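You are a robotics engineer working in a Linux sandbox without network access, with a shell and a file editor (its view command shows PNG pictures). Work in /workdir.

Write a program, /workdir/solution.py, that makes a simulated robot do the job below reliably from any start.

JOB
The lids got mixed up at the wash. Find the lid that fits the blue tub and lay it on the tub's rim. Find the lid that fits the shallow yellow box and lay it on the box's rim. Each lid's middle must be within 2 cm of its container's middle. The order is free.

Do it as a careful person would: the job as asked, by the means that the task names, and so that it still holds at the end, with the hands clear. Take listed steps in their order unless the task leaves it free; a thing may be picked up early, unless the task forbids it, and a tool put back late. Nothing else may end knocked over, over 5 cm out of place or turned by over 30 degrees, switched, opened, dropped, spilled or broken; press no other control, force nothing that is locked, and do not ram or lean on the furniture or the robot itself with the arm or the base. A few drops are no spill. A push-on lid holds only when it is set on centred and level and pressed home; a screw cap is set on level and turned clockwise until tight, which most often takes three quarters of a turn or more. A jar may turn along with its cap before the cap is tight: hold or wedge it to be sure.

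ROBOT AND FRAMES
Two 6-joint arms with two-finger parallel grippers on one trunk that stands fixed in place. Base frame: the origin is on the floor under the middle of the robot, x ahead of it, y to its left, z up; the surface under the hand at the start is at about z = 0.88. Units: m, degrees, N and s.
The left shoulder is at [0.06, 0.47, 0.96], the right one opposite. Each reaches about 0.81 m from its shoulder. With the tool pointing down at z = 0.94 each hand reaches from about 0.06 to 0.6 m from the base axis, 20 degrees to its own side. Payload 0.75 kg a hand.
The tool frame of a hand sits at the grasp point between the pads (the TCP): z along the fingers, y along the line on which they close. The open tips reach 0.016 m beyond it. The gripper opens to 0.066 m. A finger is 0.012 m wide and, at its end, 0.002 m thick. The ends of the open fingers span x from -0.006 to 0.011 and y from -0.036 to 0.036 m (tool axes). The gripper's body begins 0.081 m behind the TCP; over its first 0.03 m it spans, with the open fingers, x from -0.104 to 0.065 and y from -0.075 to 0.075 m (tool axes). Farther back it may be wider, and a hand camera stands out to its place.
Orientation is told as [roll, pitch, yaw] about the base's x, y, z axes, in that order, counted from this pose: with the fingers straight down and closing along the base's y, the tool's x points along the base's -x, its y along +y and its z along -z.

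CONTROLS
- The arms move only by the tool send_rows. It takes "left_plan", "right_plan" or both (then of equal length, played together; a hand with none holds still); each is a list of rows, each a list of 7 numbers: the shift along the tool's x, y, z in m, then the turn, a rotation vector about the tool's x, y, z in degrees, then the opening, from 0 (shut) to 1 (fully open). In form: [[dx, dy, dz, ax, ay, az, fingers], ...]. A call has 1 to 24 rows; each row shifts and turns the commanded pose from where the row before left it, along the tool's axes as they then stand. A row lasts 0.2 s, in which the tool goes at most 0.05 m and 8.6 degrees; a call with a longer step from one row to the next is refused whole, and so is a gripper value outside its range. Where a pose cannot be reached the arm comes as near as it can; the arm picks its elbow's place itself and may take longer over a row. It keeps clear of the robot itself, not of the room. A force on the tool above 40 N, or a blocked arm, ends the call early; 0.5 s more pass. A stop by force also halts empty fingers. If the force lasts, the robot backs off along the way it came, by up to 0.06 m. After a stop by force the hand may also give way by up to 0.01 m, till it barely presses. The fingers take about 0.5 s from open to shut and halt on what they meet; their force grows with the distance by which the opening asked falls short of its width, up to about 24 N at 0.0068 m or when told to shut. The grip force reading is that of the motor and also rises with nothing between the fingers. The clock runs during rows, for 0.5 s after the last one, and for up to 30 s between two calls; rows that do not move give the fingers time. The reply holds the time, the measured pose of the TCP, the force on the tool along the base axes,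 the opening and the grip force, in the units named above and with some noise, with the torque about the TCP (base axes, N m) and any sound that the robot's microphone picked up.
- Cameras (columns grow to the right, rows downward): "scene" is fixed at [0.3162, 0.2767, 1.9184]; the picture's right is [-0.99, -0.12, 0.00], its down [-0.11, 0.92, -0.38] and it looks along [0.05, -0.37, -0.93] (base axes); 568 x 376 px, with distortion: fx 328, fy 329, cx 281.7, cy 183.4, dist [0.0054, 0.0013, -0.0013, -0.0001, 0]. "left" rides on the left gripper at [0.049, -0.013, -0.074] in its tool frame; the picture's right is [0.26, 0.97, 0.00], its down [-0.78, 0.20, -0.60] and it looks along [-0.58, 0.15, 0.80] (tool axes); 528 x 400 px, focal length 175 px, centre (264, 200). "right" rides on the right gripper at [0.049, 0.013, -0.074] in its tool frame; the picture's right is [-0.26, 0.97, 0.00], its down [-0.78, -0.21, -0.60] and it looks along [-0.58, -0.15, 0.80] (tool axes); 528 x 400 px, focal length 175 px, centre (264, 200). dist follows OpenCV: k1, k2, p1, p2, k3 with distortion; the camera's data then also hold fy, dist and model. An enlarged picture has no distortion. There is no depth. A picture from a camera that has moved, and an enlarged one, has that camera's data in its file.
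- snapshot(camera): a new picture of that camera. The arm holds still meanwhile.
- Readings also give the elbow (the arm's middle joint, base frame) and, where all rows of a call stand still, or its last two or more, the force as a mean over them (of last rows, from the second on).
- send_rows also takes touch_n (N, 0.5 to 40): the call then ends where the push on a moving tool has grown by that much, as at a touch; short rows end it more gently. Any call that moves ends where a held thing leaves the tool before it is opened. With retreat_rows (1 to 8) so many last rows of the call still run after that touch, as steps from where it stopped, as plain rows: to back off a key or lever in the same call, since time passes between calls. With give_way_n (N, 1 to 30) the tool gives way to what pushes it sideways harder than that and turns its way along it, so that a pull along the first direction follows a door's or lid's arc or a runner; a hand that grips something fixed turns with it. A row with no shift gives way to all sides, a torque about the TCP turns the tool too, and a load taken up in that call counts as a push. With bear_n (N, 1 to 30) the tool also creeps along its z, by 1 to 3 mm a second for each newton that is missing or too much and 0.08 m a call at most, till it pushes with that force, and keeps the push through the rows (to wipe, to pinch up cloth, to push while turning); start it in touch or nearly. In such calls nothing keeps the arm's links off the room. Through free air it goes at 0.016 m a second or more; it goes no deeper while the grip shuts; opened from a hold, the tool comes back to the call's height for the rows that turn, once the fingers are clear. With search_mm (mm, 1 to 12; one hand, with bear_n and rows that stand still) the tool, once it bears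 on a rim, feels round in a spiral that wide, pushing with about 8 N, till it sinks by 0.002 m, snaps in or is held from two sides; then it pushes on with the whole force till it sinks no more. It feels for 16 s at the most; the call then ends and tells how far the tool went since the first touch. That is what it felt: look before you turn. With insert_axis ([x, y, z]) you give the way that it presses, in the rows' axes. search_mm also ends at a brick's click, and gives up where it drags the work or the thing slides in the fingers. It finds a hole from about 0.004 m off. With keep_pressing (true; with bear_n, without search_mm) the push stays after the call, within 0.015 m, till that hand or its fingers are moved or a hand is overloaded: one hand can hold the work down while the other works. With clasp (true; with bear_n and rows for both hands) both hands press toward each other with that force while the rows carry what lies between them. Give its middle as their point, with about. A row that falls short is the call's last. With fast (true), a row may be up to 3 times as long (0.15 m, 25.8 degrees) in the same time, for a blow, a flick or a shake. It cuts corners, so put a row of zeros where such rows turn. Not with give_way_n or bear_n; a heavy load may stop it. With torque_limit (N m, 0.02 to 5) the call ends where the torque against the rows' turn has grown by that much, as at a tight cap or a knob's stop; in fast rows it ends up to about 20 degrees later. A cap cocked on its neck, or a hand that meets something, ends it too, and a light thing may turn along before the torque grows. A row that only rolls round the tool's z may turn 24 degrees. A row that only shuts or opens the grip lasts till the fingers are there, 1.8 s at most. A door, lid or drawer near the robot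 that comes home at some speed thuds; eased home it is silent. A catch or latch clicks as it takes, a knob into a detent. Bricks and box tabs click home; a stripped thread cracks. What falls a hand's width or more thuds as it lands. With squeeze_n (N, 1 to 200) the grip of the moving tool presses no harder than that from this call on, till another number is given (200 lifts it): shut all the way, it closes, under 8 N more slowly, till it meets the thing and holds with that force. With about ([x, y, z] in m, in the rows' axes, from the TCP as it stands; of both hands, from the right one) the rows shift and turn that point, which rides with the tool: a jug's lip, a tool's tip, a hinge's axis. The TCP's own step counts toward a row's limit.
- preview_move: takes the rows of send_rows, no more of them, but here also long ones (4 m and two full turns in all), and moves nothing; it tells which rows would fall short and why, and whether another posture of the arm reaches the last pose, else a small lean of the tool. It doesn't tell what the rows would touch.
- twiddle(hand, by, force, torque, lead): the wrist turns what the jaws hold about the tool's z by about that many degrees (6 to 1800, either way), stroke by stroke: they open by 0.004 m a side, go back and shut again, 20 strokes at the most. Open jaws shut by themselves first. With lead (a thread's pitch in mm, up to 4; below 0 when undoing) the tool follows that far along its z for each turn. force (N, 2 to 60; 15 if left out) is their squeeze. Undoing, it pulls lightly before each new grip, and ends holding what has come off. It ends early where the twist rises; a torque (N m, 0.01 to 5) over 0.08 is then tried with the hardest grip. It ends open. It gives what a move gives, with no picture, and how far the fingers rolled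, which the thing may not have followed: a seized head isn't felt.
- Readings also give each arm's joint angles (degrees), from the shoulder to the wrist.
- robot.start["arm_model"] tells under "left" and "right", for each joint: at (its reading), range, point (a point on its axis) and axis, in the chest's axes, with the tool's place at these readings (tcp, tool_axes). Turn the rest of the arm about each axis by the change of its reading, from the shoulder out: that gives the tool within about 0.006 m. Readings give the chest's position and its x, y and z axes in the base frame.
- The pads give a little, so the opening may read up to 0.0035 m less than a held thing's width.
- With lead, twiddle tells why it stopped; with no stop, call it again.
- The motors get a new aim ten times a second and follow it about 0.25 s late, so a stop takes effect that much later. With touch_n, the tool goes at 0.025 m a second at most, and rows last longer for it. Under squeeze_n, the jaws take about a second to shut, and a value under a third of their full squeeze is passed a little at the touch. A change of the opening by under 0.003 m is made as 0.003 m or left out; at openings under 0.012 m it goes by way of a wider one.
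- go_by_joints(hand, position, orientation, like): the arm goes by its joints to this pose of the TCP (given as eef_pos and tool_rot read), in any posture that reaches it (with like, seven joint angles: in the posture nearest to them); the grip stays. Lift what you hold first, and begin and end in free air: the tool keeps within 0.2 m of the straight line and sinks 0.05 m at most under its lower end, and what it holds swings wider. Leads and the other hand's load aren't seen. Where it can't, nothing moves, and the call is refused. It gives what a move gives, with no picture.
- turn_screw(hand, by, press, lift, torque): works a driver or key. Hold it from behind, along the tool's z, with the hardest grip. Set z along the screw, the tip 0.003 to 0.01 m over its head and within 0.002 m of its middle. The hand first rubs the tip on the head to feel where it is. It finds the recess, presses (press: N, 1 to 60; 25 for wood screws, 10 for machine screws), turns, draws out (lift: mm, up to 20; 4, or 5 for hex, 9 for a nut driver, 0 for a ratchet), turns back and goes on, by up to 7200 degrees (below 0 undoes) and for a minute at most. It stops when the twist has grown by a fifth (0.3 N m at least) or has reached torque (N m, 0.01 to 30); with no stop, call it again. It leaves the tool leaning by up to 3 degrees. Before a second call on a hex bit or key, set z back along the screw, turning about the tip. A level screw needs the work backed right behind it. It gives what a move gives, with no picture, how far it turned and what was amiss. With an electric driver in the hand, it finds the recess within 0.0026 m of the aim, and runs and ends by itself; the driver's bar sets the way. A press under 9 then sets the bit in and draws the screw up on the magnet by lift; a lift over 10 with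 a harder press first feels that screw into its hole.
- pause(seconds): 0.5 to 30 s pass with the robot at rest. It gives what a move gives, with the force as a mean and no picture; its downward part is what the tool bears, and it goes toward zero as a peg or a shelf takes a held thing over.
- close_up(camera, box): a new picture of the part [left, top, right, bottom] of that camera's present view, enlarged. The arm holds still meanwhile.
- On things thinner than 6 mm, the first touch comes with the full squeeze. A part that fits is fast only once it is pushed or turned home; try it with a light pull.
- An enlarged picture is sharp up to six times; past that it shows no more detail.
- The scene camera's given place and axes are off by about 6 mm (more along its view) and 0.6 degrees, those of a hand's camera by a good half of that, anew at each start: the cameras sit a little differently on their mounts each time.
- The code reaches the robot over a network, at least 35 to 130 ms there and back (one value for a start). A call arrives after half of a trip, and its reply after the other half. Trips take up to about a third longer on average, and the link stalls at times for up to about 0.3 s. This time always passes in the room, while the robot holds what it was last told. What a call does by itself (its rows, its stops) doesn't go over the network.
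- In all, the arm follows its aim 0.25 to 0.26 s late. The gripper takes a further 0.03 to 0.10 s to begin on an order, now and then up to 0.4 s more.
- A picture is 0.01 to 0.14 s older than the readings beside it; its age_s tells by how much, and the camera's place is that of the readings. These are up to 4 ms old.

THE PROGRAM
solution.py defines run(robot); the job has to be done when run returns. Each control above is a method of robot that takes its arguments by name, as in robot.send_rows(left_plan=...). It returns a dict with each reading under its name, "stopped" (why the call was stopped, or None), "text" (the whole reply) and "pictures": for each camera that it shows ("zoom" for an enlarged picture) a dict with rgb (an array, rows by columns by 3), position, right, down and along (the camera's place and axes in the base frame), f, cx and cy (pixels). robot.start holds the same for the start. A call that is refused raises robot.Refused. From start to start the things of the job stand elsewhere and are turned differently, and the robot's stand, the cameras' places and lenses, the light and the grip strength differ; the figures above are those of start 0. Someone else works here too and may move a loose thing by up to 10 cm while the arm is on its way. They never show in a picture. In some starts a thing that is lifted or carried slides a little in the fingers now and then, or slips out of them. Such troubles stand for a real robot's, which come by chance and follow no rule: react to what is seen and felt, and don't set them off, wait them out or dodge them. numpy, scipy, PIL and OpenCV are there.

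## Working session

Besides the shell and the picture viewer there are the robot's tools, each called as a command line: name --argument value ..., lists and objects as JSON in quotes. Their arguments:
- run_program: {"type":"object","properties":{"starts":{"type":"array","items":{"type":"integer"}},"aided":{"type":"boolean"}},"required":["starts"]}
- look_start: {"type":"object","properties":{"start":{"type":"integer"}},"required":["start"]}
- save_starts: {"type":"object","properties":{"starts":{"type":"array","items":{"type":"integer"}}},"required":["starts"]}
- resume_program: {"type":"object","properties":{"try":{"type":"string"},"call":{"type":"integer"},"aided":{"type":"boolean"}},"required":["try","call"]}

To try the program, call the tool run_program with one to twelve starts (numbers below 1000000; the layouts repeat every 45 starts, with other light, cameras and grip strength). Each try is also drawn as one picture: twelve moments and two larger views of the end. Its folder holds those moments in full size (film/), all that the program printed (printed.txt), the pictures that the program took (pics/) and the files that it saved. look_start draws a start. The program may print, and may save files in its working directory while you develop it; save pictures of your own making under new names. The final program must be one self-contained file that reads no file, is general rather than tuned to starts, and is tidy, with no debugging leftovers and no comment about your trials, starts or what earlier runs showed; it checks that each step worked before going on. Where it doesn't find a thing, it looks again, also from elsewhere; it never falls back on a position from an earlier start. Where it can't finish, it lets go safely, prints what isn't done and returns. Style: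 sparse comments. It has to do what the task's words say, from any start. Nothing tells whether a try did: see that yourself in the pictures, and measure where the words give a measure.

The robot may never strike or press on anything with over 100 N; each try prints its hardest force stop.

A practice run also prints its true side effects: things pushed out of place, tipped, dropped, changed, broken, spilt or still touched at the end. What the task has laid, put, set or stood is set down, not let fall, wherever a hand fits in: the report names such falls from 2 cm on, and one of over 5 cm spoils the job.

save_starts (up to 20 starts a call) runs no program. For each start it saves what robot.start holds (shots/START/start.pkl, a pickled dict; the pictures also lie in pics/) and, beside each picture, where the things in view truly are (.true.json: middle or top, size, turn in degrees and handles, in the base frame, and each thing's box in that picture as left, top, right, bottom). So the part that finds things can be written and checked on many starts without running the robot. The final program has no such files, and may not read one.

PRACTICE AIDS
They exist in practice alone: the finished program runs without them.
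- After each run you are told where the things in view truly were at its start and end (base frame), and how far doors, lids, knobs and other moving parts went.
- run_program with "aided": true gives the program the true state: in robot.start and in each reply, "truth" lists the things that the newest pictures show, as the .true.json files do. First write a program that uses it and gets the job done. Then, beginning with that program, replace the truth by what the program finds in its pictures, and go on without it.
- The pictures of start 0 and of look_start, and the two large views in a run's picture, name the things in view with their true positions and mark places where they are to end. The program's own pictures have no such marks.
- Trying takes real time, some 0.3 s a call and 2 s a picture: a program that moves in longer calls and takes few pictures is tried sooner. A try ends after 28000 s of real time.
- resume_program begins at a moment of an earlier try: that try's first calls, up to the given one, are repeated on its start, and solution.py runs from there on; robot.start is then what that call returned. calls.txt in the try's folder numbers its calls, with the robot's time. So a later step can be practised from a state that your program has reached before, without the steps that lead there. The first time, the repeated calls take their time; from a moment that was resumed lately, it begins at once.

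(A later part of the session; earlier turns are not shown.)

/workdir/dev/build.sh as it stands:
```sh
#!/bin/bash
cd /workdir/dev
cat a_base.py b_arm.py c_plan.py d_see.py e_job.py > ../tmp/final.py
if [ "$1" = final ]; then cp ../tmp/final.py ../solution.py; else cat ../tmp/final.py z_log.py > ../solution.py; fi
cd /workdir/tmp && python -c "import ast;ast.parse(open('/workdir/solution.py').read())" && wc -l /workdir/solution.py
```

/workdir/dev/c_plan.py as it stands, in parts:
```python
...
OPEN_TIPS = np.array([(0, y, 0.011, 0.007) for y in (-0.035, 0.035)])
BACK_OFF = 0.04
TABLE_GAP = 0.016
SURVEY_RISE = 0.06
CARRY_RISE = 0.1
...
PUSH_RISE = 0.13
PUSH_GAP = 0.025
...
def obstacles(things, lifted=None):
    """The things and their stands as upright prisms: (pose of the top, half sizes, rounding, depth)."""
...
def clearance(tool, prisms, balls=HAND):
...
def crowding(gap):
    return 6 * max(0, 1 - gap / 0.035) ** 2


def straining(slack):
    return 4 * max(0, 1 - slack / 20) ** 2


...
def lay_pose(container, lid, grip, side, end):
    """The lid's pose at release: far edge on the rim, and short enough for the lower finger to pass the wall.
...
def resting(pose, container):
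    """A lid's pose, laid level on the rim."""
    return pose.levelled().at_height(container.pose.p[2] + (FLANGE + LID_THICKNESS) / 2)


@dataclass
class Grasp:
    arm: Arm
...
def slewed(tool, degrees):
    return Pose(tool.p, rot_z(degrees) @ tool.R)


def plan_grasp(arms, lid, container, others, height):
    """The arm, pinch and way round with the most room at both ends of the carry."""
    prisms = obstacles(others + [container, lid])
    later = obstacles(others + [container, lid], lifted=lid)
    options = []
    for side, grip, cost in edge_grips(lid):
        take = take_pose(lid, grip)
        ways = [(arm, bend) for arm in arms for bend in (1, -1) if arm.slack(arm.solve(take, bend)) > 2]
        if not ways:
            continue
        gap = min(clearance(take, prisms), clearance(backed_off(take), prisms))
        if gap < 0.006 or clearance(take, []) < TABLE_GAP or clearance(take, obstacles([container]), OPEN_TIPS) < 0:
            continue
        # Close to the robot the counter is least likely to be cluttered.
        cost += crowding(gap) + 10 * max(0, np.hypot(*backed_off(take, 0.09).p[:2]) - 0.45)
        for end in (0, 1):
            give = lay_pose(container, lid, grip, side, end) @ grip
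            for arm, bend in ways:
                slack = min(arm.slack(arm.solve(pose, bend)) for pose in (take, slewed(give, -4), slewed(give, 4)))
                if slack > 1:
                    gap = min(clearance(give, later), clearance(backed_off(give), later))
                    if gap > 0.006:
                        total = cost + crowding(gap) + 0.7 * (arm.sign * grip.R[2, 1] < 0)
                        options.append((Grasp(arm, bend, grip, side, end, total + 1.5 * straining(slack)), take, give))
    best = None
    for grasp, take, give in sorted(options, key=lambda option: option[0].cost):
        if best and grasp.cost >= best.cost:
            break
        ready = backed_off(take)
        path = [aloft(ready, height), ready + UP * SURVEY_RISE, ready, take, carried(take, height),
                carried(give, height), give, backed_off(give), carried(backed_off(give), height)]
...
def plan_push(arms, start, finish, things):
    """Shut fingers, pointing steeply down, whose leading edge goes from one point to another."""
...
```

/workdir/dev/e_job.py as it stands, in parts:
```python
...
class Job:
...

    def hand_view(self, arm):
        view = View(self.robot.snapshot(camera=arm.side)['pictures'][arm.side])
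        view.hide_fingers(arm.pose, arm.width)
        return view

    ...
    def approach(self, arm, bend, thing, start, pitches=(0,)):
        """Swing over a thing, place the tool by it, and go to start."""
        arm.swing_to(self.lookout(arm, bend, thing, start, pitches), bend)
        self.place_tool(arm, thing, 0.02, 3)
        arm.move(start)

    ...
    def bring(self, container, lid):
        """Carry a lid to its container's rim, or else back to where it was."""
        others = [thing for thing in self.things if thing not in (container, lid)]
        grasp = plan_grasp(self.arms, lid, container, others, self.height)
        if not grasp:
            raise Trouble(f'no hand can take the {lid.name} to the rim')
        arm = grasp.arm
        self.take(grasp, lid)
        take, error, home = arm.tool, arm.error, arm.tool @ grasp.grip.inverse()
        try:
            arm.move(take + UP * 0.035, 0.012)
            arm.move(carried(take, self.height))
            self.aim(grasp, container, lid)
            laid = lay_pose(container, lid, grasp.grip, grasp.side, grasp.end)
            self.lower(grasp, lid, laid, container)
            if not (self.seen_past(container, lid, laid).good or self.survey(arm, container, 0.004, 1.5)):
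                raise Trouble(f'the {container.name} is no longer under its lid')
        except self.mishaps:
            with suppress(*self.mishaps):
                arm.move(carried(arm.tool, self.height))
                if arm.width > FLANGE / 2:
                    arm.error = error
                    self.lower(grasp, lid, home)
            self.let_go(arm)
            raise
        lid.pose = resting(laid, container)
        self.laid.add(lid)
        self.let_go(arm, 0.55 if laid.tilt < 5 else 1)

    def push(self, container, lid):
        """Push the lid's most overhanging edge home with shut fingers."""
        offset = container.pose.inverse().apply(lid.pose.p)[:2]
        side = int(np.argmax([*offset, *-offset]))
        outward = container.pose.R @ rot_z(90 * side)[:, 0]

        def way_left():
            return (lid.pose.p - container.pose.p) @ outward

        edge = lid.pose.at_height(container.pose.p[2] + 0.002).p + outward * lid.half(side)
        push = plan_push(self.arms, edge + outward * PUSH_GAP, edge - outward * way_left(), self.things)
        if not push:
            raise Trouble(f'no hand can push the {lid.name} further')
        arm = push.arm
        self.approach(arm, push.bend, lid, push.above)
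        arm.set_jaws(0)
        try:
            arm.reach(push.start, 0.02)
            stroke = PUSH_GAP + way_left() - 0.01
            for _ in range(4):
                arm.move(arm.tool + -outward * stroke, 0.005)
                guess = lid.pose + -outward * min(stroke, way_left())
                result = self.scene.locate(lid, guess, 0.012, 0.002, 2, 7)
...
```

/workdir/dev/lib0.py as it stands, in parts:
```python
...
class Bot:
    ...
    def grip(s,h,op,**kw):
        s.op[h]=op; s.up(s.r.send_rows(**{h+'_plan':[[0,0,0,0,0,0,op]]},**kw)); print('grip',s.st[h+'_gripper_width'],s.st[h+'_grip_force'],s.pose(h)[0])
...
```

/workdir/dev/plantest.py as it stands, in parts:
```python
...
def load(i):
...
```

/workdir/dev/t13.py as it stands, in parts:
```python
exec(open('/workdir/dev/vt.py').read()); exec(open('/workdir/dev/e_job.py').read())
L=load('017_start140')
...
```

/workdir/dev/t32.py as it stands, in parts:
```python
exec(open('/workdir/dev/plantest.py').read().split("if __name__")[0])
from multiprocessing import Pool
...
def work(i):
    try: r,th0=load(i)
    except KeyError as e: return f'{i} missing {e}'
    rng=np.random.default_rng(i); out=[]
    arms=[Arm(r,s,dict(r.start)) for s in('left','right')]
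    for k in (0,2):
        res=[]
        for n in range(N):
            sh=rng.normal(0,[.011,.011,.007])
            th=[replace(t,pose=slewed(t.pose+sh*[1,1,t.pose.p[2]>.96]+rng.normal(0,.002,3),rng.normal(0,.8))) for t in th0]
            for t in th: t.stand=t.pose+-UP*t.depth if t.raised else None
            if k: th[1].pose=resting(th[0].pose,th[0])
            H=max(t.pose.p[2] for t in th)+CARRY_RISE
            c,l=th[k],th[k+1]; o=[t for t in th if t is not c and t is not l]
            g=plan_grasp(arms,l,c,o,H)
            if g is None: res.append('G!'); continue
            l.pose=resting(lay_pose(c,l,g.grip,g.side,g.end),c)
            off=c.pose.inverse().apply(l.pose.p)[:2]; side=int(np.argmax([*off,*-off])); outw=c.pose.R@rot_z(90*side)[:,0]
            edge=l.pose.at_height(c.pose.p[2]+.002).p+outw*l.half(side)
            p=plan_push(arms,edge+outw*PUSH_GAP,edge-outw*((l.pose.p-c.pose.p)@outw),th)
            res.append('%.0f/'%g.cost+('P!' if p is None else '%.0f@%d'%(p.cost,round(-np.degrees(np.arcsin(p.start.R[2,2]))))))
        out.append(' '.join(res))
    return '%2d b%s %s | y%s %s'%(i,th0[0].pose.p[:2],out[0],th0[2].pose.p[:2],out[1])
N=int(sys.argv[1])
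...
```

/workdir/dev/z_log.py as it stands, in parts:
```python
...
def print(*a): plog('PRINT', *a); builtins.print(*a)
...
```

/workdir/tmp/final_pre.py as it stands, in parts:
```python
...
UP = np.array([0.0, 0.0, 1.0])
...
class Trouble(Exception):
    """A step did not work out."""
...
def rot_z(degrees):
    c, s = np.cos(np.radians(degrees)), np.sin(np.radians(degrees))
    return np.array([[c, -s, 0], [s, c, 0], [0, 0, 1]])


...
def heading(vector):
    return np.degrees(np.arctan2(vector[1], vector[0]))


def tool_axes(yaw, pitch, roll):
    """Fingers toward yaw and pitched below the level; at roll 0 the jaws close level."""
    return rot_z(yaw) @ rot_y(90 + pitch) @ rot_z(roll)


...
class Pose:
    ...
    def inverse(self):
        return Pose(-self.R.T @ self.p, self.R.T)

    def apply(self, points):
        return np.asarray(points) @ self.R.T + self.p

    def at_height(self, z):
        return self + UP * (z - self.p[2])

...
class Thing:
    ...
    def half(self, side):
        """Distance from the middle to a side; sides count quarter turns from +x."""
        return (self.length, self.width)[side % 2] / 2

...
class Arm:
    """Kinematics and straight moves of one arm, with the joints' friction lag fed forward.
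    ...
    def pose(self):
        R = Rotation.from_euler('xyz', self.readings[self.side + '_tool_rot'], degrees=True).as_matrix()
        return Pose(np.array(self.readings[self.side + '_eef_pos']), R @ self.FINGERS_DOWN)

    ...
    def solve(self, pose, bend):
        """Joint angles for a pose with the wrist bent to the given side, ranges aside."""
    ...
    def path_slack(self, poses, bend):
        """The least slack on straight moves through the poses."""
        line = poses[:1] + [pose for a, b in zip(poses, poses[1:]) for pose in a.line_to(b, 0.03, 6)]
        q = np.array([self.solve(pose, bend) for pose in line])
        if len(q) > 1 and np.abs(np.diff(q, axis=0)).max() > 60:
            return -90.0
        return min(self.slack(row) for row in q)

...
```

View /workdir/tmp/a.png

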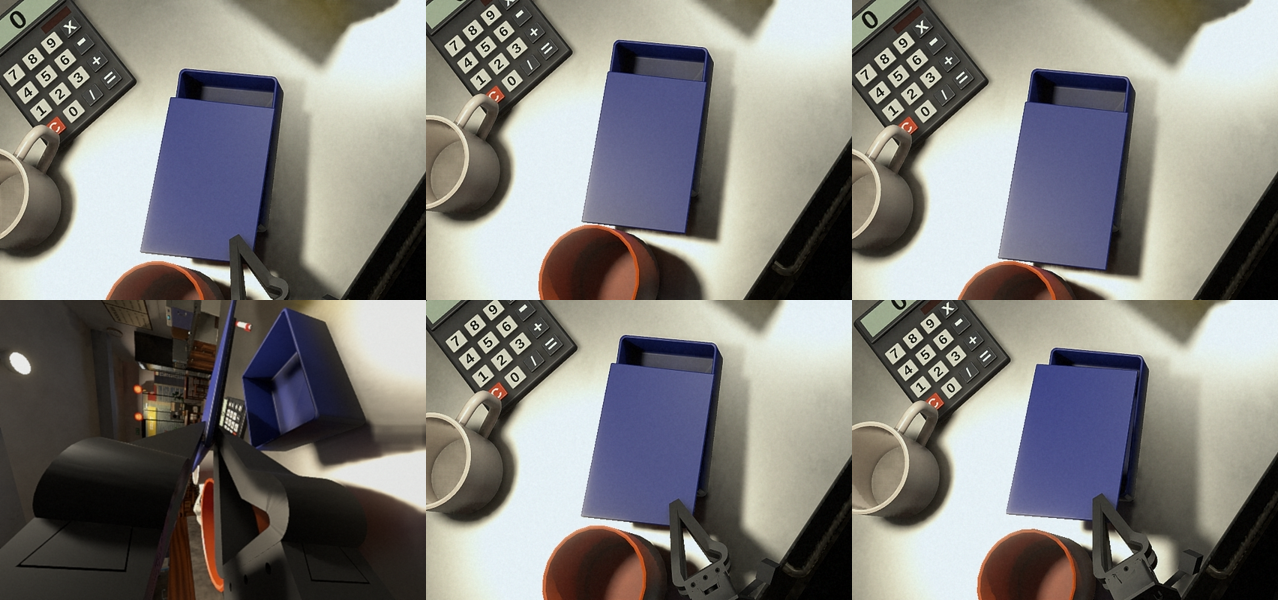

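```bash
cd /workdir/dev; cat plantest.py | head -40; nproc; time python t32.py 6
```

```text
import pickle,json,time,sys
for f in ('a_base','b_arm','c_plan'): exec(open(f'/workdir/dev/{f}.py').read())
np.set_printoptions(precision=3,suppress=True)
class Rb: pass
def load(i):
    T={}
    for c in ['scene','left','right']:
        for t in json.load(open(f'/workdir/shots/{i}/pics/000_{c}.true.json'))['things']: T[t['name']]=t
    r=Rb(); r.start=pickle.load(open(f'/workdir/shots/{i}/start.pkl','rb'))
    tub=Thing('blue tub','blue',.14,.1,.056,True); box=Thing('yellow food box','yellow',.22,.15,.031,True)
    th=[tub,lid_for(tub),box,lid_for(box)]
    for t,n in zip(th,['blue tub','blue tub lid','yellow food box','yellow food box lid']):
        x=T[n]; t.pose=Pose(np.array([*x['centre'][:2],x['foot_top_z'][1]]),rot_z(x['yaw']+(90 if 'yellow' in n else 0)))
    return r,th
if __name__=='__main__':
  for i in range(20):
    r,th=load(i); rd=dict(r.start); arms=[Arm(r,s,rd) for s in('left','right')]
    for k in (0,2):
        c,l=th[k],th[k+1]; o=[t for t in th if t is not c and t is not l]
        t0=time.time(); g=plan_grasp(arms,l,c,o); dt=time.time()-t0
        if g is None: print(i,c.name,'NONE'); continue
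        take=take_pose(l,g.grip); lp=lay_pose(c,l,g.grip,g.side,g.end); give=lp@g.grip; pr=obstacles(th)
        side=(g.side+2*g.end)%4
        ps=[plan_push([g.arm]+[a for a in arms if a is not g.arm],c.pose.p+c.pose.R@rot_z(90*(side+j))[:,0]*(c.half(side+j)+0.04),c.pose.p+c.pose.R@rot_z(90*(side+j))[:,0]*c.half(side+j),th) for j in range(4)]
        print(i,c.colour[0],'%.1fs'%dt,g.arm.side[0],g.bend,'cost %.1f'%g.cost,'cam up' if g.arm.sign*g.grip.R[2,1]>0 else 'cam dn',(take.p-l.pose.p)[:2],'yaw %d -> %d'%(heading(take.R[:,2]),heading(give.R[:,2])),'tilt %d'%round(lp.tilt),'gap %.3f %.3f'%(clearance(take,pr),clearance(give,obstacles(th,l))),[p and (p.arm.side[0],round(float(p.cost),1)) for p in ps])
2
[0.26 0.61 1.24] 0.3058433749486818 0.3000220825206038 0.1997218315557916 11.238361982377008
 0 b[0.4  0.11] 2/0@72 2/0@72 2/0@72 2/0@72 2/0@72 2/0@72 | y[ 0.56 -0.17] 4/0@72 4/0@72 3/0@72 3/0@72 5/0@72 5/0@72
 1 b[ 0.37 -0.01] 4/0@72 4/0@72 4/0@72 4/0@72 4/0@72 4/0@72 | y[ 0.56 -0.22] 4/0@72 4/0@72 4/0@72 4/0@72 3/0@72 4/0@72
 2 b[0.42 0.09] 4/0@72 4/0@72 4/0@72 4/0@72 4/0@72 4/0@72 | y[ 0.56 -0.17] 3/0@72 4/0@72 4/0@72 5/0@72 4/0@72 4/0@72
 3 b[ 0.38 -0.02] 3/2@72 3/1@72 4/0@72 4/2@72 3/1@72 4/2@72 | y[ 0.56 -0.22] 4/0@72 4/0@72 3/0@72 3/0@72 3/0@72 4/0@72
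 4 b[ 0.35 -0.  ] 1/1@72 1/1@72 2/1@72 2/1@72 1/1@72 1/1@72 | y[ 0.56 -0.27] 5/0@72 4/0@72 3/0@72 5/0@72 4/0@72 4/0@72
 5 b[ 0.41 -0.06] 4/0@72 4/0@72 4/0@72 4/0@72 4/0@72 4/0@72 | y[ 0.56 -0.27] 4/0@72 7/0@72 3/0@72 4/0@72 5/0@72 6/0@72
 6 b[0.46 0.03] 2/0@72 2/0@72 2/0@72 2/0@72 2/0@72 2/0@72 | y[ 0.61 -0.22] 6/0@72 5/0@72 5/0@72 7/0@72 6/0@72 6/0@72
 7 b[ 0.43 -0.04] 2/1@72 2/1@72 2/1@72 2/1@72 2/1@72 2/1@72 | y[ 0.56 -0.27] 4/0@72 5/0@72 4/0@72 5/0@72 5/0@72 5/0@72
 8 b[ 0.43 -0.03] 4/0@72 4/0@72 4/0@72 4/0@72 4/0@72 4/0@72 | y[ 0.56 -0.22] 4/0@72 4/0@72 3/0@72 3/0@72 3/0@72 5/0@72
 9 b[0.41 0.04] 1/0@72 1/0@72 1/0@72 1/0@72 1/0@72 1/0@72 | y[ 0.56 -0.17] 4/0@72 4/0@72 4/0@72 4/0@72 3/0@72 5/0@72
10 b[0.37 0.08] 4/0@72 4/0@72 5/0@72 5/0@72 5/0@72 5/0@72 | y[ 0.56 -0.12] 4/0@72 4/0@72 4/0@72 4/0@72 4/1@72 4/0@72
11 b[ 0.4 -0. ] 3/1@72 3/0@72 3/0@72 3/1@72 3/0@72 3/1@72 | y[ 0.56 -0.27] 5/0@72 3/0@72 4/0@72 4/0@72 5/0@72 4/0@72
12 b[0.42 0.09] 2/0@72 2/0@72 2/0@72 2/1@72 2/0@72 2/0@72 | y[ 0.56 -0.17] 3/0@72 4/0@72 3/0@72 3/0@72 3/0@72 3/0@72
13 b[ 0.42 -0.03] 2/0@72 2/0@72 1/0@72 1/0@72 2/0@72 1/0@72 | y[ 0.61 -0.27] 4/0@72 5/0@72 4/0@72 5/0@72 4/0@72 5/0@72
14 b[0.35 0.07] 2/2@72 2/2@72 2/2@72 2/2@72 2/2@72 2/2@72 | y[ 0.56 -0.22] 5/0@72 4/0@72 3/0@72 2/0@72 3/0@72 7/0@72
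15 b[0.39 0.03] 2/0@72 2/0@72 2/0@72 2/0@72 2/0@72 2/0@72 | y[ 0.56 -0.17] 3/0@72 3/0@72 4/0@72 5/0@72 4/0@72 2/0@72
16 b[0.36 0.02] 1/0@72 2/0@72 2/0@72 1/0@72 1/0@72 1/0@72 | y[ 0.56 -0.17] 3/0@72 3/0@72 5/0@72 4/0@72 4/0@72 3/0@72
17 b[0.44 0.06] 1/0@72 2/0@72 2/0@72 2/0@72 2/0@72 2/0@72 | y[ 0.56 -0.22] 5/0@72 4/0@72 3/0@72 6/0@72 3/0@72 3/0@72
18 b[0.4  0.02] 1/1@72 2/1@72 1/1@72 1/1@72 1/1@72 1/1@72 | y[ 0.61 -0.27] 4/0@72 5/0@72 4/0@72 5/0@72 4/0@72 6/0@72
19 b[ 0.5  -0.01] 4/0@72 4/0@72 3/0@72 4/0@72 4/0@72 4/0@72 | y[ 0.56 -0.27] 6/0@72 6/0@72 4/0@72 5/0@72 5/0@72 4/0@72
20 b[0.42 0.02] 1/0@72 2/0@72 1/0@72 1/0@72 1/0@72 2/0@72 | y[ 0.56 -0.17] 2/0@72 4/0@72 4/0@72 4/0@72 3/0@72 3/0@72
21 b[ 0.41 -0.04] 4/0@72 4/0@72 4/0@72 4/0@72 4/0@72 5/0@72 | y[ 0.61 -0.22] 3/0@72 4/0@72 4/0@72 4/0@72 6/0@72 4/0@72
22 b[0.41 0.11] 2/1@72 2/1@72 2/1@72 2/2@72 2/2@72 1/2@72 | y[ 0.56 -0.17] 3/0@72 2/0@72 4/0@72 4/0@72 3/0@72 3/0@72
23 b[0.38 0.06] 1/0@72 1/0@72 2/0@72 1/0@72 2/0@72 1/0@72 | y[ 0.56 -0.22] 4/0@72 5/0@72 3/0@72 6/0@72 4/0@72 4/0@72
24 b[ 0.5  -0.02] 3/0@72 3/0@72 2/0@72 3/0@72 3/0@72 3/0@72 | y[ 0.61 -0.22] 3/0@72 5/0@72 4/0@72 5/0@72 7/0@72 5/0@72
25 b[ 0.49 -0.05] 1/0@72 1/0@72 1/1@60 2/0@72 1/0@72 1/1@72 | y[ 0.56 -0.27] 3/0@72 3/0@72 3/0@72 4/0@72 3/0@72 3/0@72
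26 b[0.37 0.09] 1/0@72 1/0@72 2/0@72 1/0@72 1/0@72 1/0@72 | y[ 0.56 -0.17] 3/0@72 3/0@72 4/0@72 5/0@72 4/0@72 4/0@72
27 b[ 0.46 -0.01] 1/0@72 2/0@72 1/0@72 1/0@72 2/0@72 2/0@72 | y[ 0.56 -0.27] 4/0@72 5/0@72 3/0@72 5/0@72 5/0@72 4/0@72
28 b[ 0.4 -0. ] 3/1@72 3/1@72 3/1@72 3/1@72 3/2@72 3/2@72 | y[ 0.56 -0.22] 4/0@72 4/0@72 3/0@72 3/0@72 3/0@72 3/0@72
29 b[ 0.37 -0.06] 1/0@72 2/0@72 1/0@72 1/0@72 1/0@72 2/0@72 | y[ 0.56 -0.27] 4/0@72 7/0@72 3/0@72 4/0@72 3/0@72 5/0@72
30 b[0.44 0.  ] 4/0@72 4/0@72 4/0@72 4/0@72 4/0@72 4/0@72 | y[ 0.56 -0.22] 4/0@72 3/0@72 5/0@72 5/0@72 3/0@72 3/0@72
31 b[ 0.47 -0.05] 2/0@72 3/0@72 3/0@72 3/0@72 3/0@72 3/0@72 | y[ 0.56 -0.27] 6/0@72 4/0@72 5/0@72 6/0@72 3/0@72 5/0@72
32 b[0.59 0.06] 2/1@60 2/1@72 2/1@72 1/1@60 1/1@60 2/1@60 | y[ 0.66 -0.12] 5/2@50 5/3@50 5/2@50 5/2@50 5/2@60 5/2@50
33 b[ 0.37 -0.03] 4/0@72 4/0@72 5/2@85 5/0@72 4/0@72 4/0@72 | y[ 0.56 -0.22] 3/0@72 4/0@72 3/0@72 4/0@72 4/0@72 7/0@72
34 b[0.48 0.07] 6/1@60 5/4@72 4/1@72 4/1@60 6/1@60 4/1@72 | y[ 0.56 -0.22] 4/0@72 3/0@72 4/0@72 4/0@72 4/0@72 4/0@72
35 b[0.38 0.13] 3/4@60 2/3@60 3/4@60 3/3@60 3/4@60 3/4@60 | y[ 0.56 -0.17] 4/0@72 4/0@72 3/0@72 3/0@72 5/1@72 3/0@72
36 b[0.41 0.03] 4/0@72 4/0@72 4/0@72 4/0@72 4/0@72 4/0@72 | y[ 0.56 -0.22] 3/0@72 3/0@72 3/0@72 6/0@72 3/0@72 2/0@72
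37 b[ 0.46 -0.06] 1/1@60 1/0@72 1/0@72 1/0@72 1/0@72 1/0@72 | y[ 0.56 -0.27] 6/0@72 4/0@72 5/0@72 5/0@72 3/0@72 4/0@72
38 b[ 0.41 -0.02] 3/0@72 3/0@72 4/0@72 4/0@72 3/0@72 3/0@72 | y[ 0.56 -0.27] 4/0@72 4/0@72 5/0@72 5/0@72 4/0@72 5/0@72
39 b[ 0.36 -0.06] 4/0@72 4/0@72 4/0@72 4/0@72 4/0@72 4/0@72 | y[ 0.56 -0.27] 5/0@72 4/0@72 5/0@72 4/0@72 4/0@72 4/0@72
40 b[0.48 0.12] 2/0@72 2/0@72 2/0@72 2/0@72 2/0@72 2/0@72 | y[ 0.66 -0.12] 5/2@60 6/2@50 5/1@60 5/2@50 5/2@50 6/2@50
41 b[0.48 0.07] 4/0@72 3/0@72 3/0@72 3/1@72 3/0@72 4/0@72 | y[ 0.56 -0.17] 4/0@72 3/0@72 3/0@72 3/0@72 4/0@72 3/0@72
42 b[0.47 0.05] 5/0@72 4/0@72 5/0@72 5/0@72 5/0@72 4/0@72 | y[ 0.61 -0.17] 4/0@72 5/0@72 4/0@72 6/0@72 6/1@60 3/0@72
43 b[0.41 0.01] 4/0@72 4/0@72 4/0@72 4/0@72 4/0@72 4/0@72 | y[ 0.56 -0.22] 4/0@72 4/0@72 5/0@72 5/0@72 5/0@72 4/0@72
real	4m45.361s
user	9m16.954s
sys	0m0.132s
```

```bash
cd /workdir/dev; cat > t46.py <<'E'
exec(open('/workdir/dev/plantest.py').read().split("if __name__")[0])
np.set_printoptions(precision=3,suppress=True,linewidth=200)
src=open('c_plan.py').read()
for i in map(int,sys.argv[1:]):
    r,th=load(i); arms=[Arm(r,s,dict(r.start)) for s in('left','right')]
    for t in th: t.stand=t.pose+-UP*t.depth if t.raised else None
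    H=max(t.pose.p[2] for t in th)+CARRY_RISE
    c,l=th[0],th[1]; o=th[2:]
    print('layout',i,c.pose.p,c.pose.yaw,l.pose.p)
    for s in range(4):
        ns=dict(globals()); exec(src.replace("            give = lay_pose(container","            if (side+2*end)%%4!=%d: continue\n            give = lay_pose(container"%s).replace('@dataclass\n','@dataclass\n'),ns)
        t0=time.time(); g=ns['plan_grasp'](arms,l,c,o,H); t1=time.time()-t0
        outw=c.pose.R@rot_z(90*s)[:,0]
        l2=replace(l,pose=resting(c.pose+outw*.036,c))
        edge=l2.pose.at_height(c.pose.p[2]+.002).p+outw*l.half(s)
        t0=time.time(); p=plan_push(arms,edge+outw*PUSH_GAP,edge-outw*.036,[c,l2]+o); t2=time.time()-t0
        print('  side',s,'out %d'%heading(outw),'grasp',g and ('%.1f'%g.cost,g.arm.side,g.side,g.grip.p),'%.1fs'%t1,'push',p and '%.1f'%p.cost,'%.2fs'%t2,'start-to-pot %.3f'%np.linalg.norm((edge+outw*PUSH_GAP-l.pose.p)[:2]))
E
python t46.py 34 35 14 28 22 3 41 42
```

```text
layout 34 [0.479 0.074 0.936] -59.00000000000001 [0.42  0.22  1.013]
  side 0 out -59 grasp None 0.3s push None 0.09s start-to-pot 0.290
  side 1 out 31 grasp ('6.8', 'left', 3, array([ 0.059, -0.045, -0.004])) 0.2s push 4.2 0.24s start-to-pot 0.179
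  side 2 out 121 grasp ('5.9', 'left', 0, array([ 0.065,  0.039, -0.004])) 0.3s push None 0.05s start-to-pot 0.033
  side 3 out -149 grasp ('7.2', 'left', 3, array([-0.053, -0.048, -0.004])) 0.4s push 1.3 0.24s start-to-pot 0.208
layout 35 [0.381 0.13  0.936] -78.0 [0.42  0.27  1.013]
  side 0 out -78 grasp None 0.3s push 2.0 0.20s start-to-pot 0.270
  side 1 out 12 grasp None 0.2s push 4.2 0.19s start-to-pot 0.137
  side 2 out 102 grasp ('2.4', 'left', 0, array([ 0.068,  0.019, -0.004])) 0.3s push 3.8 0.06s start-to-pot 0.067
  side 3 out -168 grasp ('4.8', 'left', 3, array([ 0.05 , -0.048, -0.004])) 0.3s push 0.6 0.25s start-to-pot 0.222
layout 14 [0.348 0.069 0.936] -82.0 [0.42  0.22  1.013]
  side 0 out -82 grasp None 0.3s push 0.6 0.25s start-to-pot 0.288
  side 1 out 7 grasp None 0.2s push 3.7 0.21s start-to-pot 0.141
  side 2 out 98 grasp ('1.7', 'left', 0, array([ 0.068,  0.004, -0.004])) 0.3s push 2.0 0.10s start-to-pot 0.093
  side 3 out -172 grasp ('4.3', 'left', 3, array([ 0.049, -0.048, -0.004])) 0.3s push 0.6 0.25s start-to-pot 0.248
layout 28 [ 0.395 -0.002  0.936] -67.0 [0.42  0.22  1.013]
  side 0 out -67 grasp None 0.3s push 5.5 0.06s start-to-pot 0.345
  side 1 out 22 grasp None 0.2s push 3.4 0.24s start-to-pot 0.195
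  side 2 out 113 grasp ('2.7', 'left', 0, array([ 0.067,  0.034, -0.004])) 0.3s push 1.6 0.18s start-to-pot 0.126
  side 3 out -157 grasp ('4.7', 'right', 1, array([ 0.05 ,  0.048, -0.004])) 0.3s push 0.6 0.25s start-to-pot 0.296
layout 22 [0.412 0.106 0.936] 130.0 [0.42  0.27  1.013]
  side 0 out 130 grasp ('1.5', 'left', 0, array([ 0.069,  0.003, -0.004])) 0.3s push 1.3 0.15s start-to-pot 0.112
  side 1 out -140 grasp ('5.9', 'left', 1, array([ 0.059,  0.045, -0.004])) 0.3s push 1.0 0.25s start-to-pot 0.255
  side 2 out -50 grasp None 0.3s push None 0.09s start-to-pot 0.277
  side 3 out 39 grasp ('8.6', 'left', 3, array([-0.043, -0.047, -0.004])) 0.2s push 5.9 0.17s start-to-pot 0.120
layout 3 [ 0.375 -0.017  0.936] -74.0 [0.42  0.22  1.013]
  side 0 out -74 grasp None 0.3s push 2.0 0.11s start-to-pot 0.365
  side 1 out 15 grasp None 0.2s push 3.4 0.24s start-to-pot 0.215
  side 2 out 106 grasp ('3.5', 'left', 0, array([ 0.067,  0.035, -0.004])) 0.3s push 1.4 0.19s start-to-pot 0.136
  side 3 out -164 grasp ('4.7', 'right', 1, array([ 0.05 ,  0.048, -0.004])) 0.3s push 0.6 0.25s start-to-pot 0.309
layout 41 [0.485 0.066 0.936] -143.0 [0.42  0.27  1.013]
  side 0 out -143 grasp ('3.1', 'left', 0, array([ 0.068,  0.01 , -0.004])) 0.3s push 0.6 0.22s start-to-pot 0.287
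  side 1 out -53 grasp None 0.2s push None 0.06s start-to-pot 0.323
  side 2 out 36 grasp None 0.3s push 2.7 0.25s start-to-pot 0.211
  side 3 out 126 grasp ('4.2', 'left', 3, array([ 0.054, -0.048, -0.004])) 0.2s push 2.1 0.14s start-to-pot 0.114
layout 42 [0.475 0.051 0.936] -125.00000000000001 [0.47  0.27  1.013]
  side 0 out -125 grasp None 0.3s push 0.6 0.24s start-to-pot 0.336
  side 1 out -35 grasp None 0.2s push None 0.07s start-to-pot 0.300
  side 2 out 54 grasp None 0.3s push 4.2 0.20s start-to-pot 0.137
  side 3 out 145 grasp ('4.6', 'left', 3, array([ 0.054, -0.048, -0.004])) 0.3s push 0.6 0.24s start-to-pot 0.177
```

```bash
cd /workdir; python - <<'E'
import json
for i in (34,):
    for c in ['scene','left','right']:
        for t in json.load(open(f'/workdir/shots/{i}/pics/000_{c}.true.json'))['things']:
            if 'key' not in t['name']: print(c,{k:v for k,v in t.items() if k in('name','centre','size','yaw','foot_top_z')})
E
```

```text
scene {'name': 'blue tub lid', 'centre': [0.42, 0.22, 1.009], 'size': [0.144, 0.104, 0.008], 'yaw': -180.0, 'foot_top_z': [1.005, 1.013]}
scene {'name': 'blue tub', 'centre': [0.479, 0.074, 0.908], 'size': [0.14, 0.1, 0.056], 'yaw': -59.0, 'foot_top_z': [0.88, 0.936]}
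scene {'name': 'yellow food box lid', 'centre': [0.48, -0.45, 1.009], 'size': [0.154, 0.224, 0.008], 'yaw': 90.0, 'foot_top_z': [1.005, 1.013]}
scene {'name': 'yellow food box', 'centre': [0.56, -0.22, 1.006], 'size': [0.15, 0.22, 0.031], 'yaw': -180.0, 'foot_top_z': [0.991, 1.022]}
scene {'name': 'sugar pot', 'centre': [0.42, 0.22, 0.942], 'size': [0.092, 0.088, 0.125], 'yaw': 90.0, 'foot_top_z': [0.88, 1.005]}
scene {'name': 'mixing bowl', 'centre': [0.56, -0.22, 0.935], 'size': [0.21, 0.21, 0.111], 'yaw': 90.0, 'foot_top_z': [0.88, 0.991]}
scene {'name': 'measuring cup', 'centre': [0.48, -0.45, 0.943], 'size': [0.104, 0.099, 0.125], 'yaw': 90.0, 'foot_top_z': [0.88, 1.005]}
scene {'name': 'mug', 'centre': [0.617, 0.217, 0.936], 'size': [0.121, 0.082, 0.112], 'yaw': -85.0, 'foot_top_z': [0.88, 0.992]}
left {'name': 'blue tub lid', 'centre': [0.42, 0.22, 1.009], 'size': [0.144, 0.104, 0.008], 'yaw': -180.0, 'foot_top_z': [1.005, 1.013]}
left {'name': 'blue tub', 'centre': [0.479, 0.074, 0.908], 'size': [0.14, 0.1, 0.056], 'yaw': -59.0, 'foot_top_z': [0.88, 0.936]}
left {'name': 'yellow food box lid', 'centre': [0.48, -0.45, 1.009], 'size': [0.154, 0.224, 0.008], 'yaw': 90.0, 'foot_top_z': [1.005, 1.013]}
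left {'name': 'yellow food box', 'centre': [0.56, -0.22, 1.006], 'size': [0.15, 0.22, 0.031], 'yaw': -180.0, 'foot_top_z': [0.991, 1.022]}
left {'name': 'sugar pot', 'centre': [0.42, 0.22, 0.942], 'size': [0.092, 0.088, 0.125], 'yaw': 90.0, 'foot_top_z': [0.88, 1.005]}
left {'name': 'mixing bowl', 'centre': [0.56, -0.22, 0.935], 'size': [0.21, 0.21, 0.111], 'yaw': 90.0, 'foot_top_z': [0.88, 0.991]}
left {'name': 'measuring cup', 'centre': [0.48, -0.45, 0.943], 'size': [0.104, 0.099, 0.125], 'yaw': 90.0, 'foot_top_z': [0.88, 1.005]}
left {'name': 'mug', 'centre': [0.617, 0.217, 0.936], 'size': [0.121, 0.082, 0.112], 'yaw': -85.0, 'foot_top_z': [0.88, 0.992]}
right {'name': 'blue tub lid', 'centre': [0.42, 0.22, 1.009], 'size': [0.144, 0.104, 0.008], 'yaw': -180.0, 'foot_top_z': [1.005, 1.013]}
right {'name': 'blue tub', 'centre': [0.479, 0.074, 0.908], 'size': [0.14, 0.1, 0.056], 'yaw': -59.0, 'foot_top_z': [0.88, 0.936]}
right {'name': 'yellow food box lid', 'centre': [0.48, -0.45, 1.009], 'size': [0.154, 0.224, 0.008], 'yaw': 90.0, 'foot_top_z': [1.005, 1.013]}
right {'name': 'yellow food box', 'centre': [0.56, -0.22, 1.006], 'size': [0.15, 0.22, 0.031], 'yaw': -180.0, 'foot_top_z': [0.991, 1.022]}
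right {'name': 'sugar pot', 'centre': [0.42, 0.22, 0.942], 'size': [0.092, 0.088, 0.125], 'yaw': 90.0, 'foot_top_z': [0.88, 1.005]}
right {'name': 'mixing bowl', 'centre': [0.56, -0.22, 0.935], 'size': [0.21, 0.21, 0.111], 'yaw': 90.0, 'foot_top_z': [0.88, 0.991]}
right {'name': 'measuring cup', 'centre': [0.48, -0.45, 0.943], 'size': [0.104, 0.099, 0.125], 'yaw': 90.0, 'foot_top_z': [0.88, 1.005]}
right {'name': 'mug', 'centre': [0.617, 0.217, 0.936], 'size': [0.121, 0.082, 0.112], 'yaw': -85.0, 'foot_top_z': [0.88, 0.992]}
```

```bash
cd /workdir/dev; cp c_plan.py ../tmp/c_plan_047.py; cp e_job.py ../tmp/e_job_047.py; python - <<'E'
import re
s=open('c_plan.py').read()
a=s.index('@dataclass\nclass Push:')
old_push=s[a:]
s=s[:a].rstrip('\n')+'\n'
new_push='''@dataclass
class Push:
    arm: Arm
    bend: int
    above: Pose
    start: Pose
    finish: Pose
    outward: np.ndarray
    cost: float


def plan_push(arms, container, lid, others):
    """Shut fingers, pointing steeply down, that drive the lid's most overhanging edge home."""
    offset = container.pose.inverse().apply(lid.pose.p)[:2]
    overhangs = [*offset, *-offset]
    side = int(np.argmax(overhangs))
    outward = container.pose.R @ rot_z(90 * side)[:, 0]
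    edge = lid.pose.at_height(container.pose.p[2] + 0.002).p + outward * lid.half(side)
    prisms, beside = obstacles(others + [container, lid]), obstacles(others + [lid], lifted=lid)
    section = np.array([[-0.009, 0, 0.003], [0.011, 0, 0.003], [0.001, -0.005, 0.003], [0.001, 0.005, 0.003]])
    options = []
    for pitch, slant, roll in itertools.product((50, 60, 72, 85), range(-180, 180, 20), (0, 90, -90, 180)):
        if abs(slant) > 100 and pitch < 72:
            continue
        R = tool_axes(heading(-outward) + slant, pitch, roll)
        touch = Pose(edge - min(section @ R.T, key=lambda point: point @ outward), R)
        ends = [touch + outward * PUSH_GAP, touch + -outward * overhangs[side]]
        gap = min(clearance(ends[0], beside, SHUT_TIPS), *(clearance(pose, prisms) for pose in ends))
        if gap < 0.006:
            continue
        for arm, bend, rise in itertools.product(arms, (1, -1), (UP, R[:, 2] / R[2, 2])):
            poses = [ends[0] + rise * PUSH_RISE] + ends
            slack = min(arm.slack(arm.solve(pose, bend)) for pose in poses)
            if slack > 2:
                cost = (straining(slack) + crowding(gap) + ((pitch - 68) / 15) ** 2 + abs(slant) / 60
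                        + 0.3 * (roll % 180 != 0))
                options.append(Push(arm, bend, *poses, outward, cost))
    for push in sorted(options, key=lambda option: option.cost):
        if push.arm.path_slack([push.above, push.start, push.finish], push.bend) > 2:
            return push
    return None


def push_cost(arms, container, lid, others, side):
    """How hard it will be to push the lid home once it is laid short, out over a side of the container."""
    short = container.pose + container.pose.R @ rot_z(90 * side)[:, 0] * 0.04
    push = plan_push(arms, container, replace(lid, pose=resting(short, container)), others)
    return push.cost if push else 20


'''
s=s.replace('def plan_grasp(', new_push+'def plan_grasp(')
s=s.replace('''"""The arm, pinch and way round with the most room at both ends of the carry."""''','''"""The arm, pinch and way round with the most room at both ends of the carry, and for the push after it."""''')
s=s.replace('''    later = obstacles(others + [container, lid], lifted=lid)
    options = []
''','''    later = obstacles(others + [container, lid], lifted=lid)
    pushing = [push_cost(arms, container, lid, others, side) for side in range(4)]
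    options = []
''')
s=s.replace('''total = cost + crowding(gap) + 0.7 * (arm.sign * grip.R[2, 1] < 0)''','''total = cost + crowding(gap) + pushing[(side + 2 * end) % 4] + 0.7 * (arm.sign * grip.R[2, 1] < 0)''')
s=s.replace('''BACK_OFF = 0.04
''','''SHUT_TIPS = np.array([(0, 0, 0.003, 0.008), (0, 0, -0.02, 0.012)])
BACK_OFF = 0.04
''')
open('c_plan.py','w').write(s)

s=open('e_job.py').read()
old=s[s.index('    def push(self, container, lid):'):s.index("        self.approach(arm, push.bend, lid, push.above)")]
new='''    def push(self, container, lid):
        """Push the lid toward the middle, with a look after each stroke."""
        push = plan_push(self.arms, container, lid, self.besides(container, lid))
        if not push:
            raise Trouble(f'no hand can push the {lid.name} further')
        arm, outward = push.arm, push.outward

        def way_left():
            return (lid.pose.p - container.pose.p) @ outward

'''
s=s.replace(old,new)
s=s.replace('''        others = [thing for thing in self.things if thing not in (container, lid)]
        grasp = plan_grasp(self.arms, lid, container, others, self.height)
''','''        grasp = plan_grasp(self.arms, lid, container, self.besides(container, lid), self.height)
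''')
s=s.replace('''    def hand_view(self, arm):
''','''    def besides(self, *pair):
        return [thing for thing in self.things if thing not in pair]

    def hand_view(self, arm):
''')
open('e_job.py','w').write(s)
E
awk 'length>120{print FILENAME": "FNR": "$0}' c_plan.py e_job.py; grep -n "def plan_grasp" -A40 c_plan.py; tail -c 200 c_plan.py | cat -A | tail -5; head -c 200 d_see.py | cat -A | head -4
```

```text
c_plan.py: 210:                         total = cost + crowding(gap) + pushing[(side + 2 * end) % 4] + 0.7 * (arm.sign * grip.R[2, 1] < 0)
187:def plan_grasp(arms, lid, container, others, height):
188-    """The arm, pinch and way round with the most room at both ends of the carry, and for the push after it."""
189-    prisms = obstacles(others + [container, lid])
190-    later = obstacles(others + [container, lid], lifted=lid)
191-    pushing = [push_cost(arms, container, lid, others, side) for side in range(4)]
192-    options = []
193-    for side, grip, cost in edge_grips(lid):
194-        take = take_pose(lid, grip)
195-        ways = [(arm, bend) for arm in arms for bend in (1, -1) if arm.slack(arm.solve(take, bend)) > 2]
196-        if not ways:
197-            continue
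198-        gap = min(clearance(take, prisms), clearance(backed_off(take), prisms))
199-        if gap < 0.006 or clearance(take, []) < TABLE_GAP or clearance(take, obstacles([container]), OPEN_TIPS) < 0:
200-            continue
201-        # Close to the robot the counter is least likely to be cluttered.
202-        cost += crowding(gap) + 10 * max(0, np.hypot(*backed_off(take, 0.09).p[:2]) - 0.45)
203-        for end in (0, 1):
204-            give = lay_pose(container, lid, grip, side, end) @ grip
205-            for arm, bend in ways:
206-                slack = min(arm.slack(arm.solve(pose, bend)) for pose in (take, slewed(give, -4), slewed(give, 4)))
207-                if slack > 1:
208-                    gap = min(clearance(give, later), clearance(backed_off(give), later))
209-                    if gap > 0.006:
210-                        total = cost + crowding(gap) + pushing[(side + 2 * end) % 4] + 0.7 * (arm.sign * grip.R[2, 1] < 0)
211-                        options.append((Grasp(arm, bend, grip, side, end, total + 1.5 * straining(slack)), take, give))
212-    best = None
213-    for grasp, take, give in sorted(options, key=lambda option: option[0].cost):
214-        if best and grasp.cost >= best.cost:
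215-            break
216-        ready = backed_off(take)
217-        path = [aloft(ready, height), ready + UP * SURVEY_RISE, ready, take, carried(take, height),
218-                carried(give, height), give, backed_off(give), carried(backed_off(give), height)]
219-        slack = grasp.arm.path_slack(path, grasp.bend)
220-        grasp.cost += 0.3 * straining(slack)
221-        if slack > 2 and (best is None or grasp.cost < best.cost):
222-            best = grasp
223-    return best
slack = grasp.arm.path_slack(path, grasp.bend)$
        grasp.cost += 0.3 * straining(slack)$
        if slack > 2 and (best is None or grasp.cost < best.cost):$
            best = grasp$
    return best$
# Corners round one finger in the tool frame, with y counted from its pad.$
FINGER = np.array([(-0.008, -0.002, 0.02), (-0.008, 0.005, 0.02), (0.013, -0.002, 0.02), (0.013, 0.005, 0.02),$
              
```

```bash
cd /workdir/dev; python - <<'E'
s=open('c_plan.py').read()
s=s.replace('''                        total = cost + crowding(gap) + pushing[(side + 2 * end) % 4] + 0.7 * (arm.sign * grip.R[2, 1] < 0)
                        options.append((Grasp(arm, bend, grip, side, end, total + 1.5 * straining(slack)), take, give))
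''','''                        total = (cost + crowding(gap) + 1.5 * straining(slack) + pushing[(side + 2 * end) % 4]
                                 + 0.7 * (arm.sign * grip.R[2, 1] < 0))
                        options.append((Grasp(arm, bend, grip, side, end, total), take, give))
''')
s=s.rstrip('\n')+'\n\n\n'
open('c_plan.py','w').write(s)
E
./build.sh final
cat > t47.py <<'E'
exec(open('/workdir/dev/plantest.py').read().split("if __name__")[0])
from multiprocessing import Pool
np.set_printoptions(precision=2,suppress=True,linewidth=200)
old=dict(globals()); exec(open('../tmp/c_plan_047.py').read(),old)
def work(i):
    try: r,th0=load(i)
    except KeyError as e: return f'{i} missing {e}'
    rng=np.random.default_rng(i); out=[]
    arms=[Arm(r,s,dict(r.start)) for s in('left','right')]
    for k in (0,2):
        res=[]
        for n in range(N):
            sh=rng.normal(0,[.011,.011,.007])
            th=[replace(t,pose=slewed(t.pose+sh*[1,1,t.pose.p[2]>.96]+rng.normal(0,.002,3),rng.normal(0,.8))) for t in th0]
            for t in th: t.stand=t.pose+-UP*t.depth if t.raised else None
            if k: th[1].pose=resting(th[0].pose,th[0])
            H=max(t.pose.p[2] for t in th)+CARRY_RISE
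            c,l=th[k],th[k+1]; o=[t for t in th if t is not c and t is not l]
            g=plan_grasp(arms,l,c,o,H); g0=old['plan_grasp'](arms,l,c,o,H)
            if g is None: res.append('G!'); continue
            l.pose=resting(lay_pose(c,l,g.grip,g.side,g.end),c)+rng.normal(0,.003,3)*[1,1,0]
            p=plan_push(arms,c,l,o)
            res.append(('*' if (g.side,g.end)!=(g0.side,g0.end) else '')+'%.0f/'%g.cost+('P!' if p is None else '%.0f'%(p.cost)))
        out.append(' '.join(res))
    return '%2d b%s %s | y%s %s'%(i,th0[0].pose.p[:2],out[0],th0[2].pose.p[:2],out[1])
N=int(sys.argv[1])
if __name__=='__main__':
    for s in Pool(2).imap(work,[int(x) for x in sys.argv[2:]] or range(44)): print(s,flush=True)
E
time python t47.py 3
```

```text
1237 /workdir/solution.py
 0 b[0.4  0.11] 3/0 3/0 3/0 | y[ 0.56 -0.17] *6/0 4/0 4/1
 1 b[ 0.37 -0.01] 5/0 4/0 5/0 | y[ 0.56 -0.22] 4/0 6/1 7/0
 2 b[0.42 0.09] 5/0 5/0 5/0 | y[ 0.56 -0.17] 5/0 6/1 6/1
 3 b[ 0.38 -0.02] *5/0 5/2 4/0 | y[ 0.56 -0.22] 4/0 5/0 4/0
 4 b[ 0.35 -0.  ] 3/1 3/1 3/1 | y[ 0.56 -0.27] 5/0 7/0 5/0
 5 b[ 0.41 -0.06] 5/0 5/0 5/0 | y[ 0.56 -0.27] 4/0 5/1 5/0
 6 b[0.46 0.03] 3/0 3/0 3/0 | y[ 0.61 -0.22] 6/0 5/1 6/0
 7 b[ 0.43 -0.04] 3/1 3/1 3/1 | y[ 0.56 -0.27] 4/1 5/0 4/0
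 8 b[ 0.43 -0.03] 4/0 5/0 5/0 | y[ 0.56 -0.22] 4/0 5/0 5/1
 9 b[0.41 0.04] 2/0 2/0 2/0 | y[ 0.56 -0.17] 5/0 4/0 4/0
10 b[0.37 0.08] 5/0 6/0 5/0 | y[ 0.56 -0.12] 5/0 4/0 4/1
11 b[ 0.4 -0. ] 4/1 4/0 4/0 | y[ 0.56 -0.27] 4/1 6/0 5/0
12 b[0.42 0.09] 3/0 3/0 3/0 | y[ 0.56 -0.17] 5/1 4/0 4/0
13 b[ 0.42 -0.03] 2/0 2/0 2/0 | y[ 0.61 -0.27] 4/1 4/0 6/1
14 b[0.35 0.07] 3/1 4/3 4/2 | y[ 0.56 -0.22] 5/1 4/0 4/0
15 b[0.39 0.03] 3/0 3/0 3/0 | y[ 0.56 -0.17] 4/0 6/1 5/0
16 b[0.36 0.02] 2/0 2/0 2/0 | y[ 0.56 -0.17] 3/0 4/0 5/0
17 b[0.44 0.06] 2/0 2/1 2/0 | y[ 0.56 -0.22] 4/1 6/0 4/1
18 b[0.4  0.02] 3/1 3/1 2/0 | y[ 0.61 -0.27] 4/0 5/0 5/0
19 b[ 0.5  -0.01] 4/0 4/0 4/0 | y[ 0.56 -0.27] 6/0 7/0 5/0
20 b[0.42 0.02] 2/0 2/0 2/0 | y[ 0.56 -0.17] 4/1 5/1 4/0
21 b[ 0.41 -0.04] 5/0 5/0 5/0 | y[ 0.61 -0.22] 4/0 7/0 7/1
22 b[0.41 0.11] 3/1 3/1 3/2 | y[ 0.56 -0.17] 5/0 4/0 5/0
23 b[0.38 0.06] 2/0 2/0 2/0 | y[ 0.56 -0.22] 4/1 5/0 4/0
24 b[ 0.5  -0.02] 3/0 3/0 3/0 | y[ 0.61 -0.22] 4/1 6/0 7/0
25 b[ 0.49 -0.05] 2/0 2/0 2/0 | y[ 0.56 -0.27] 5/0 6/0 6/1
26 b[0.37 0.09] 2/0 2/0 2/0 | y[ 0.56 -0.17] 5/0 4/0 3/0
27 b[ 0.46 -0.01] 2/0 2/0 2/0 | y[ 0.56 -0.27] 5/1 4/0 6/1
28 b[ 0.4 -0. ] 5/1 4/1 5/1 | y[ 0.56 -0.22] 4/0 5/0 4/0
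29 b[ 0.37 -0.06] 2/0 2/0 2/0 | y[ 0.56 -0.27] 7/0 7/1 7/0
30 b[0.44 0.  ] 5/0 4/0 5/0 | y[ 0.56 -0.22] 5/0 5/0 4/0
31 b[ 0.47 -0.05] 3/0 4/0 3/0 | y[ 0.56 -0.27] 4/0 5/0 4/0
32 b[0.59 0.06] 3/1 3/1 3/1 | y[ 0.66 -0.12] 7/1 8/2 7/1
33 b[ 0.37 -0.03] 5/0 5/0 5/0 | y[ 0.56 -0.22] 4/0 4/0 3/1
34 b[0.48 0.07] 7/1 7/1 *9/1 | y[ 0.56 -0.22] 5/0 7/0 4/0
35 b[0.38 0.13] *6/1 *5/0 *5/0 | y[ 0.56 -0.17] 4/0 4/0 4/0
36 b[0.41 0.03] 5/0 4/0 4/0 | y[ 0.56 -0.22] 7/0 4/0 4/0
37 b[ 0.46 -0.06] 2/1 2/1 2/0 | y[ 0.56 -0.27] 4/0 4/0 4/0
38 b[ 0.41 -0.02] 4/0 4/0 4/0 | y[ 0.56 -0.27] 6/1 6/0 5/0
39 b[ 0.36 -0.06] 5/0 5/0 5/0 | y[ 0.56 -0.27] 5/0 5/1 4/0
40 b[0.48 0.12] 3/0 3/0 3/0 | y[ 0.66 -0.12] 8/2 9/3 8/2
41 b[0.48 0.07] 4/0 4/1 4/0 | y[ 0.56 -0.17] 4/1 4/0 4/0
42 b[0.47 0.05] 5/0 5/0 5/0 | y[ 0.61 -0.17] 6/0 6/1 6/1
43 b[0.41 0.01] 4/0 4/0 4/0 | y[ 0.56 -0.22] 6/0 4/0 4/0
real	6m23.776s
user	12m36.406s
sys	0m0.164s
```

```bash
cd /workdir/dev; ./build.sh
```

```text
1317 /workdir/solution.py
```

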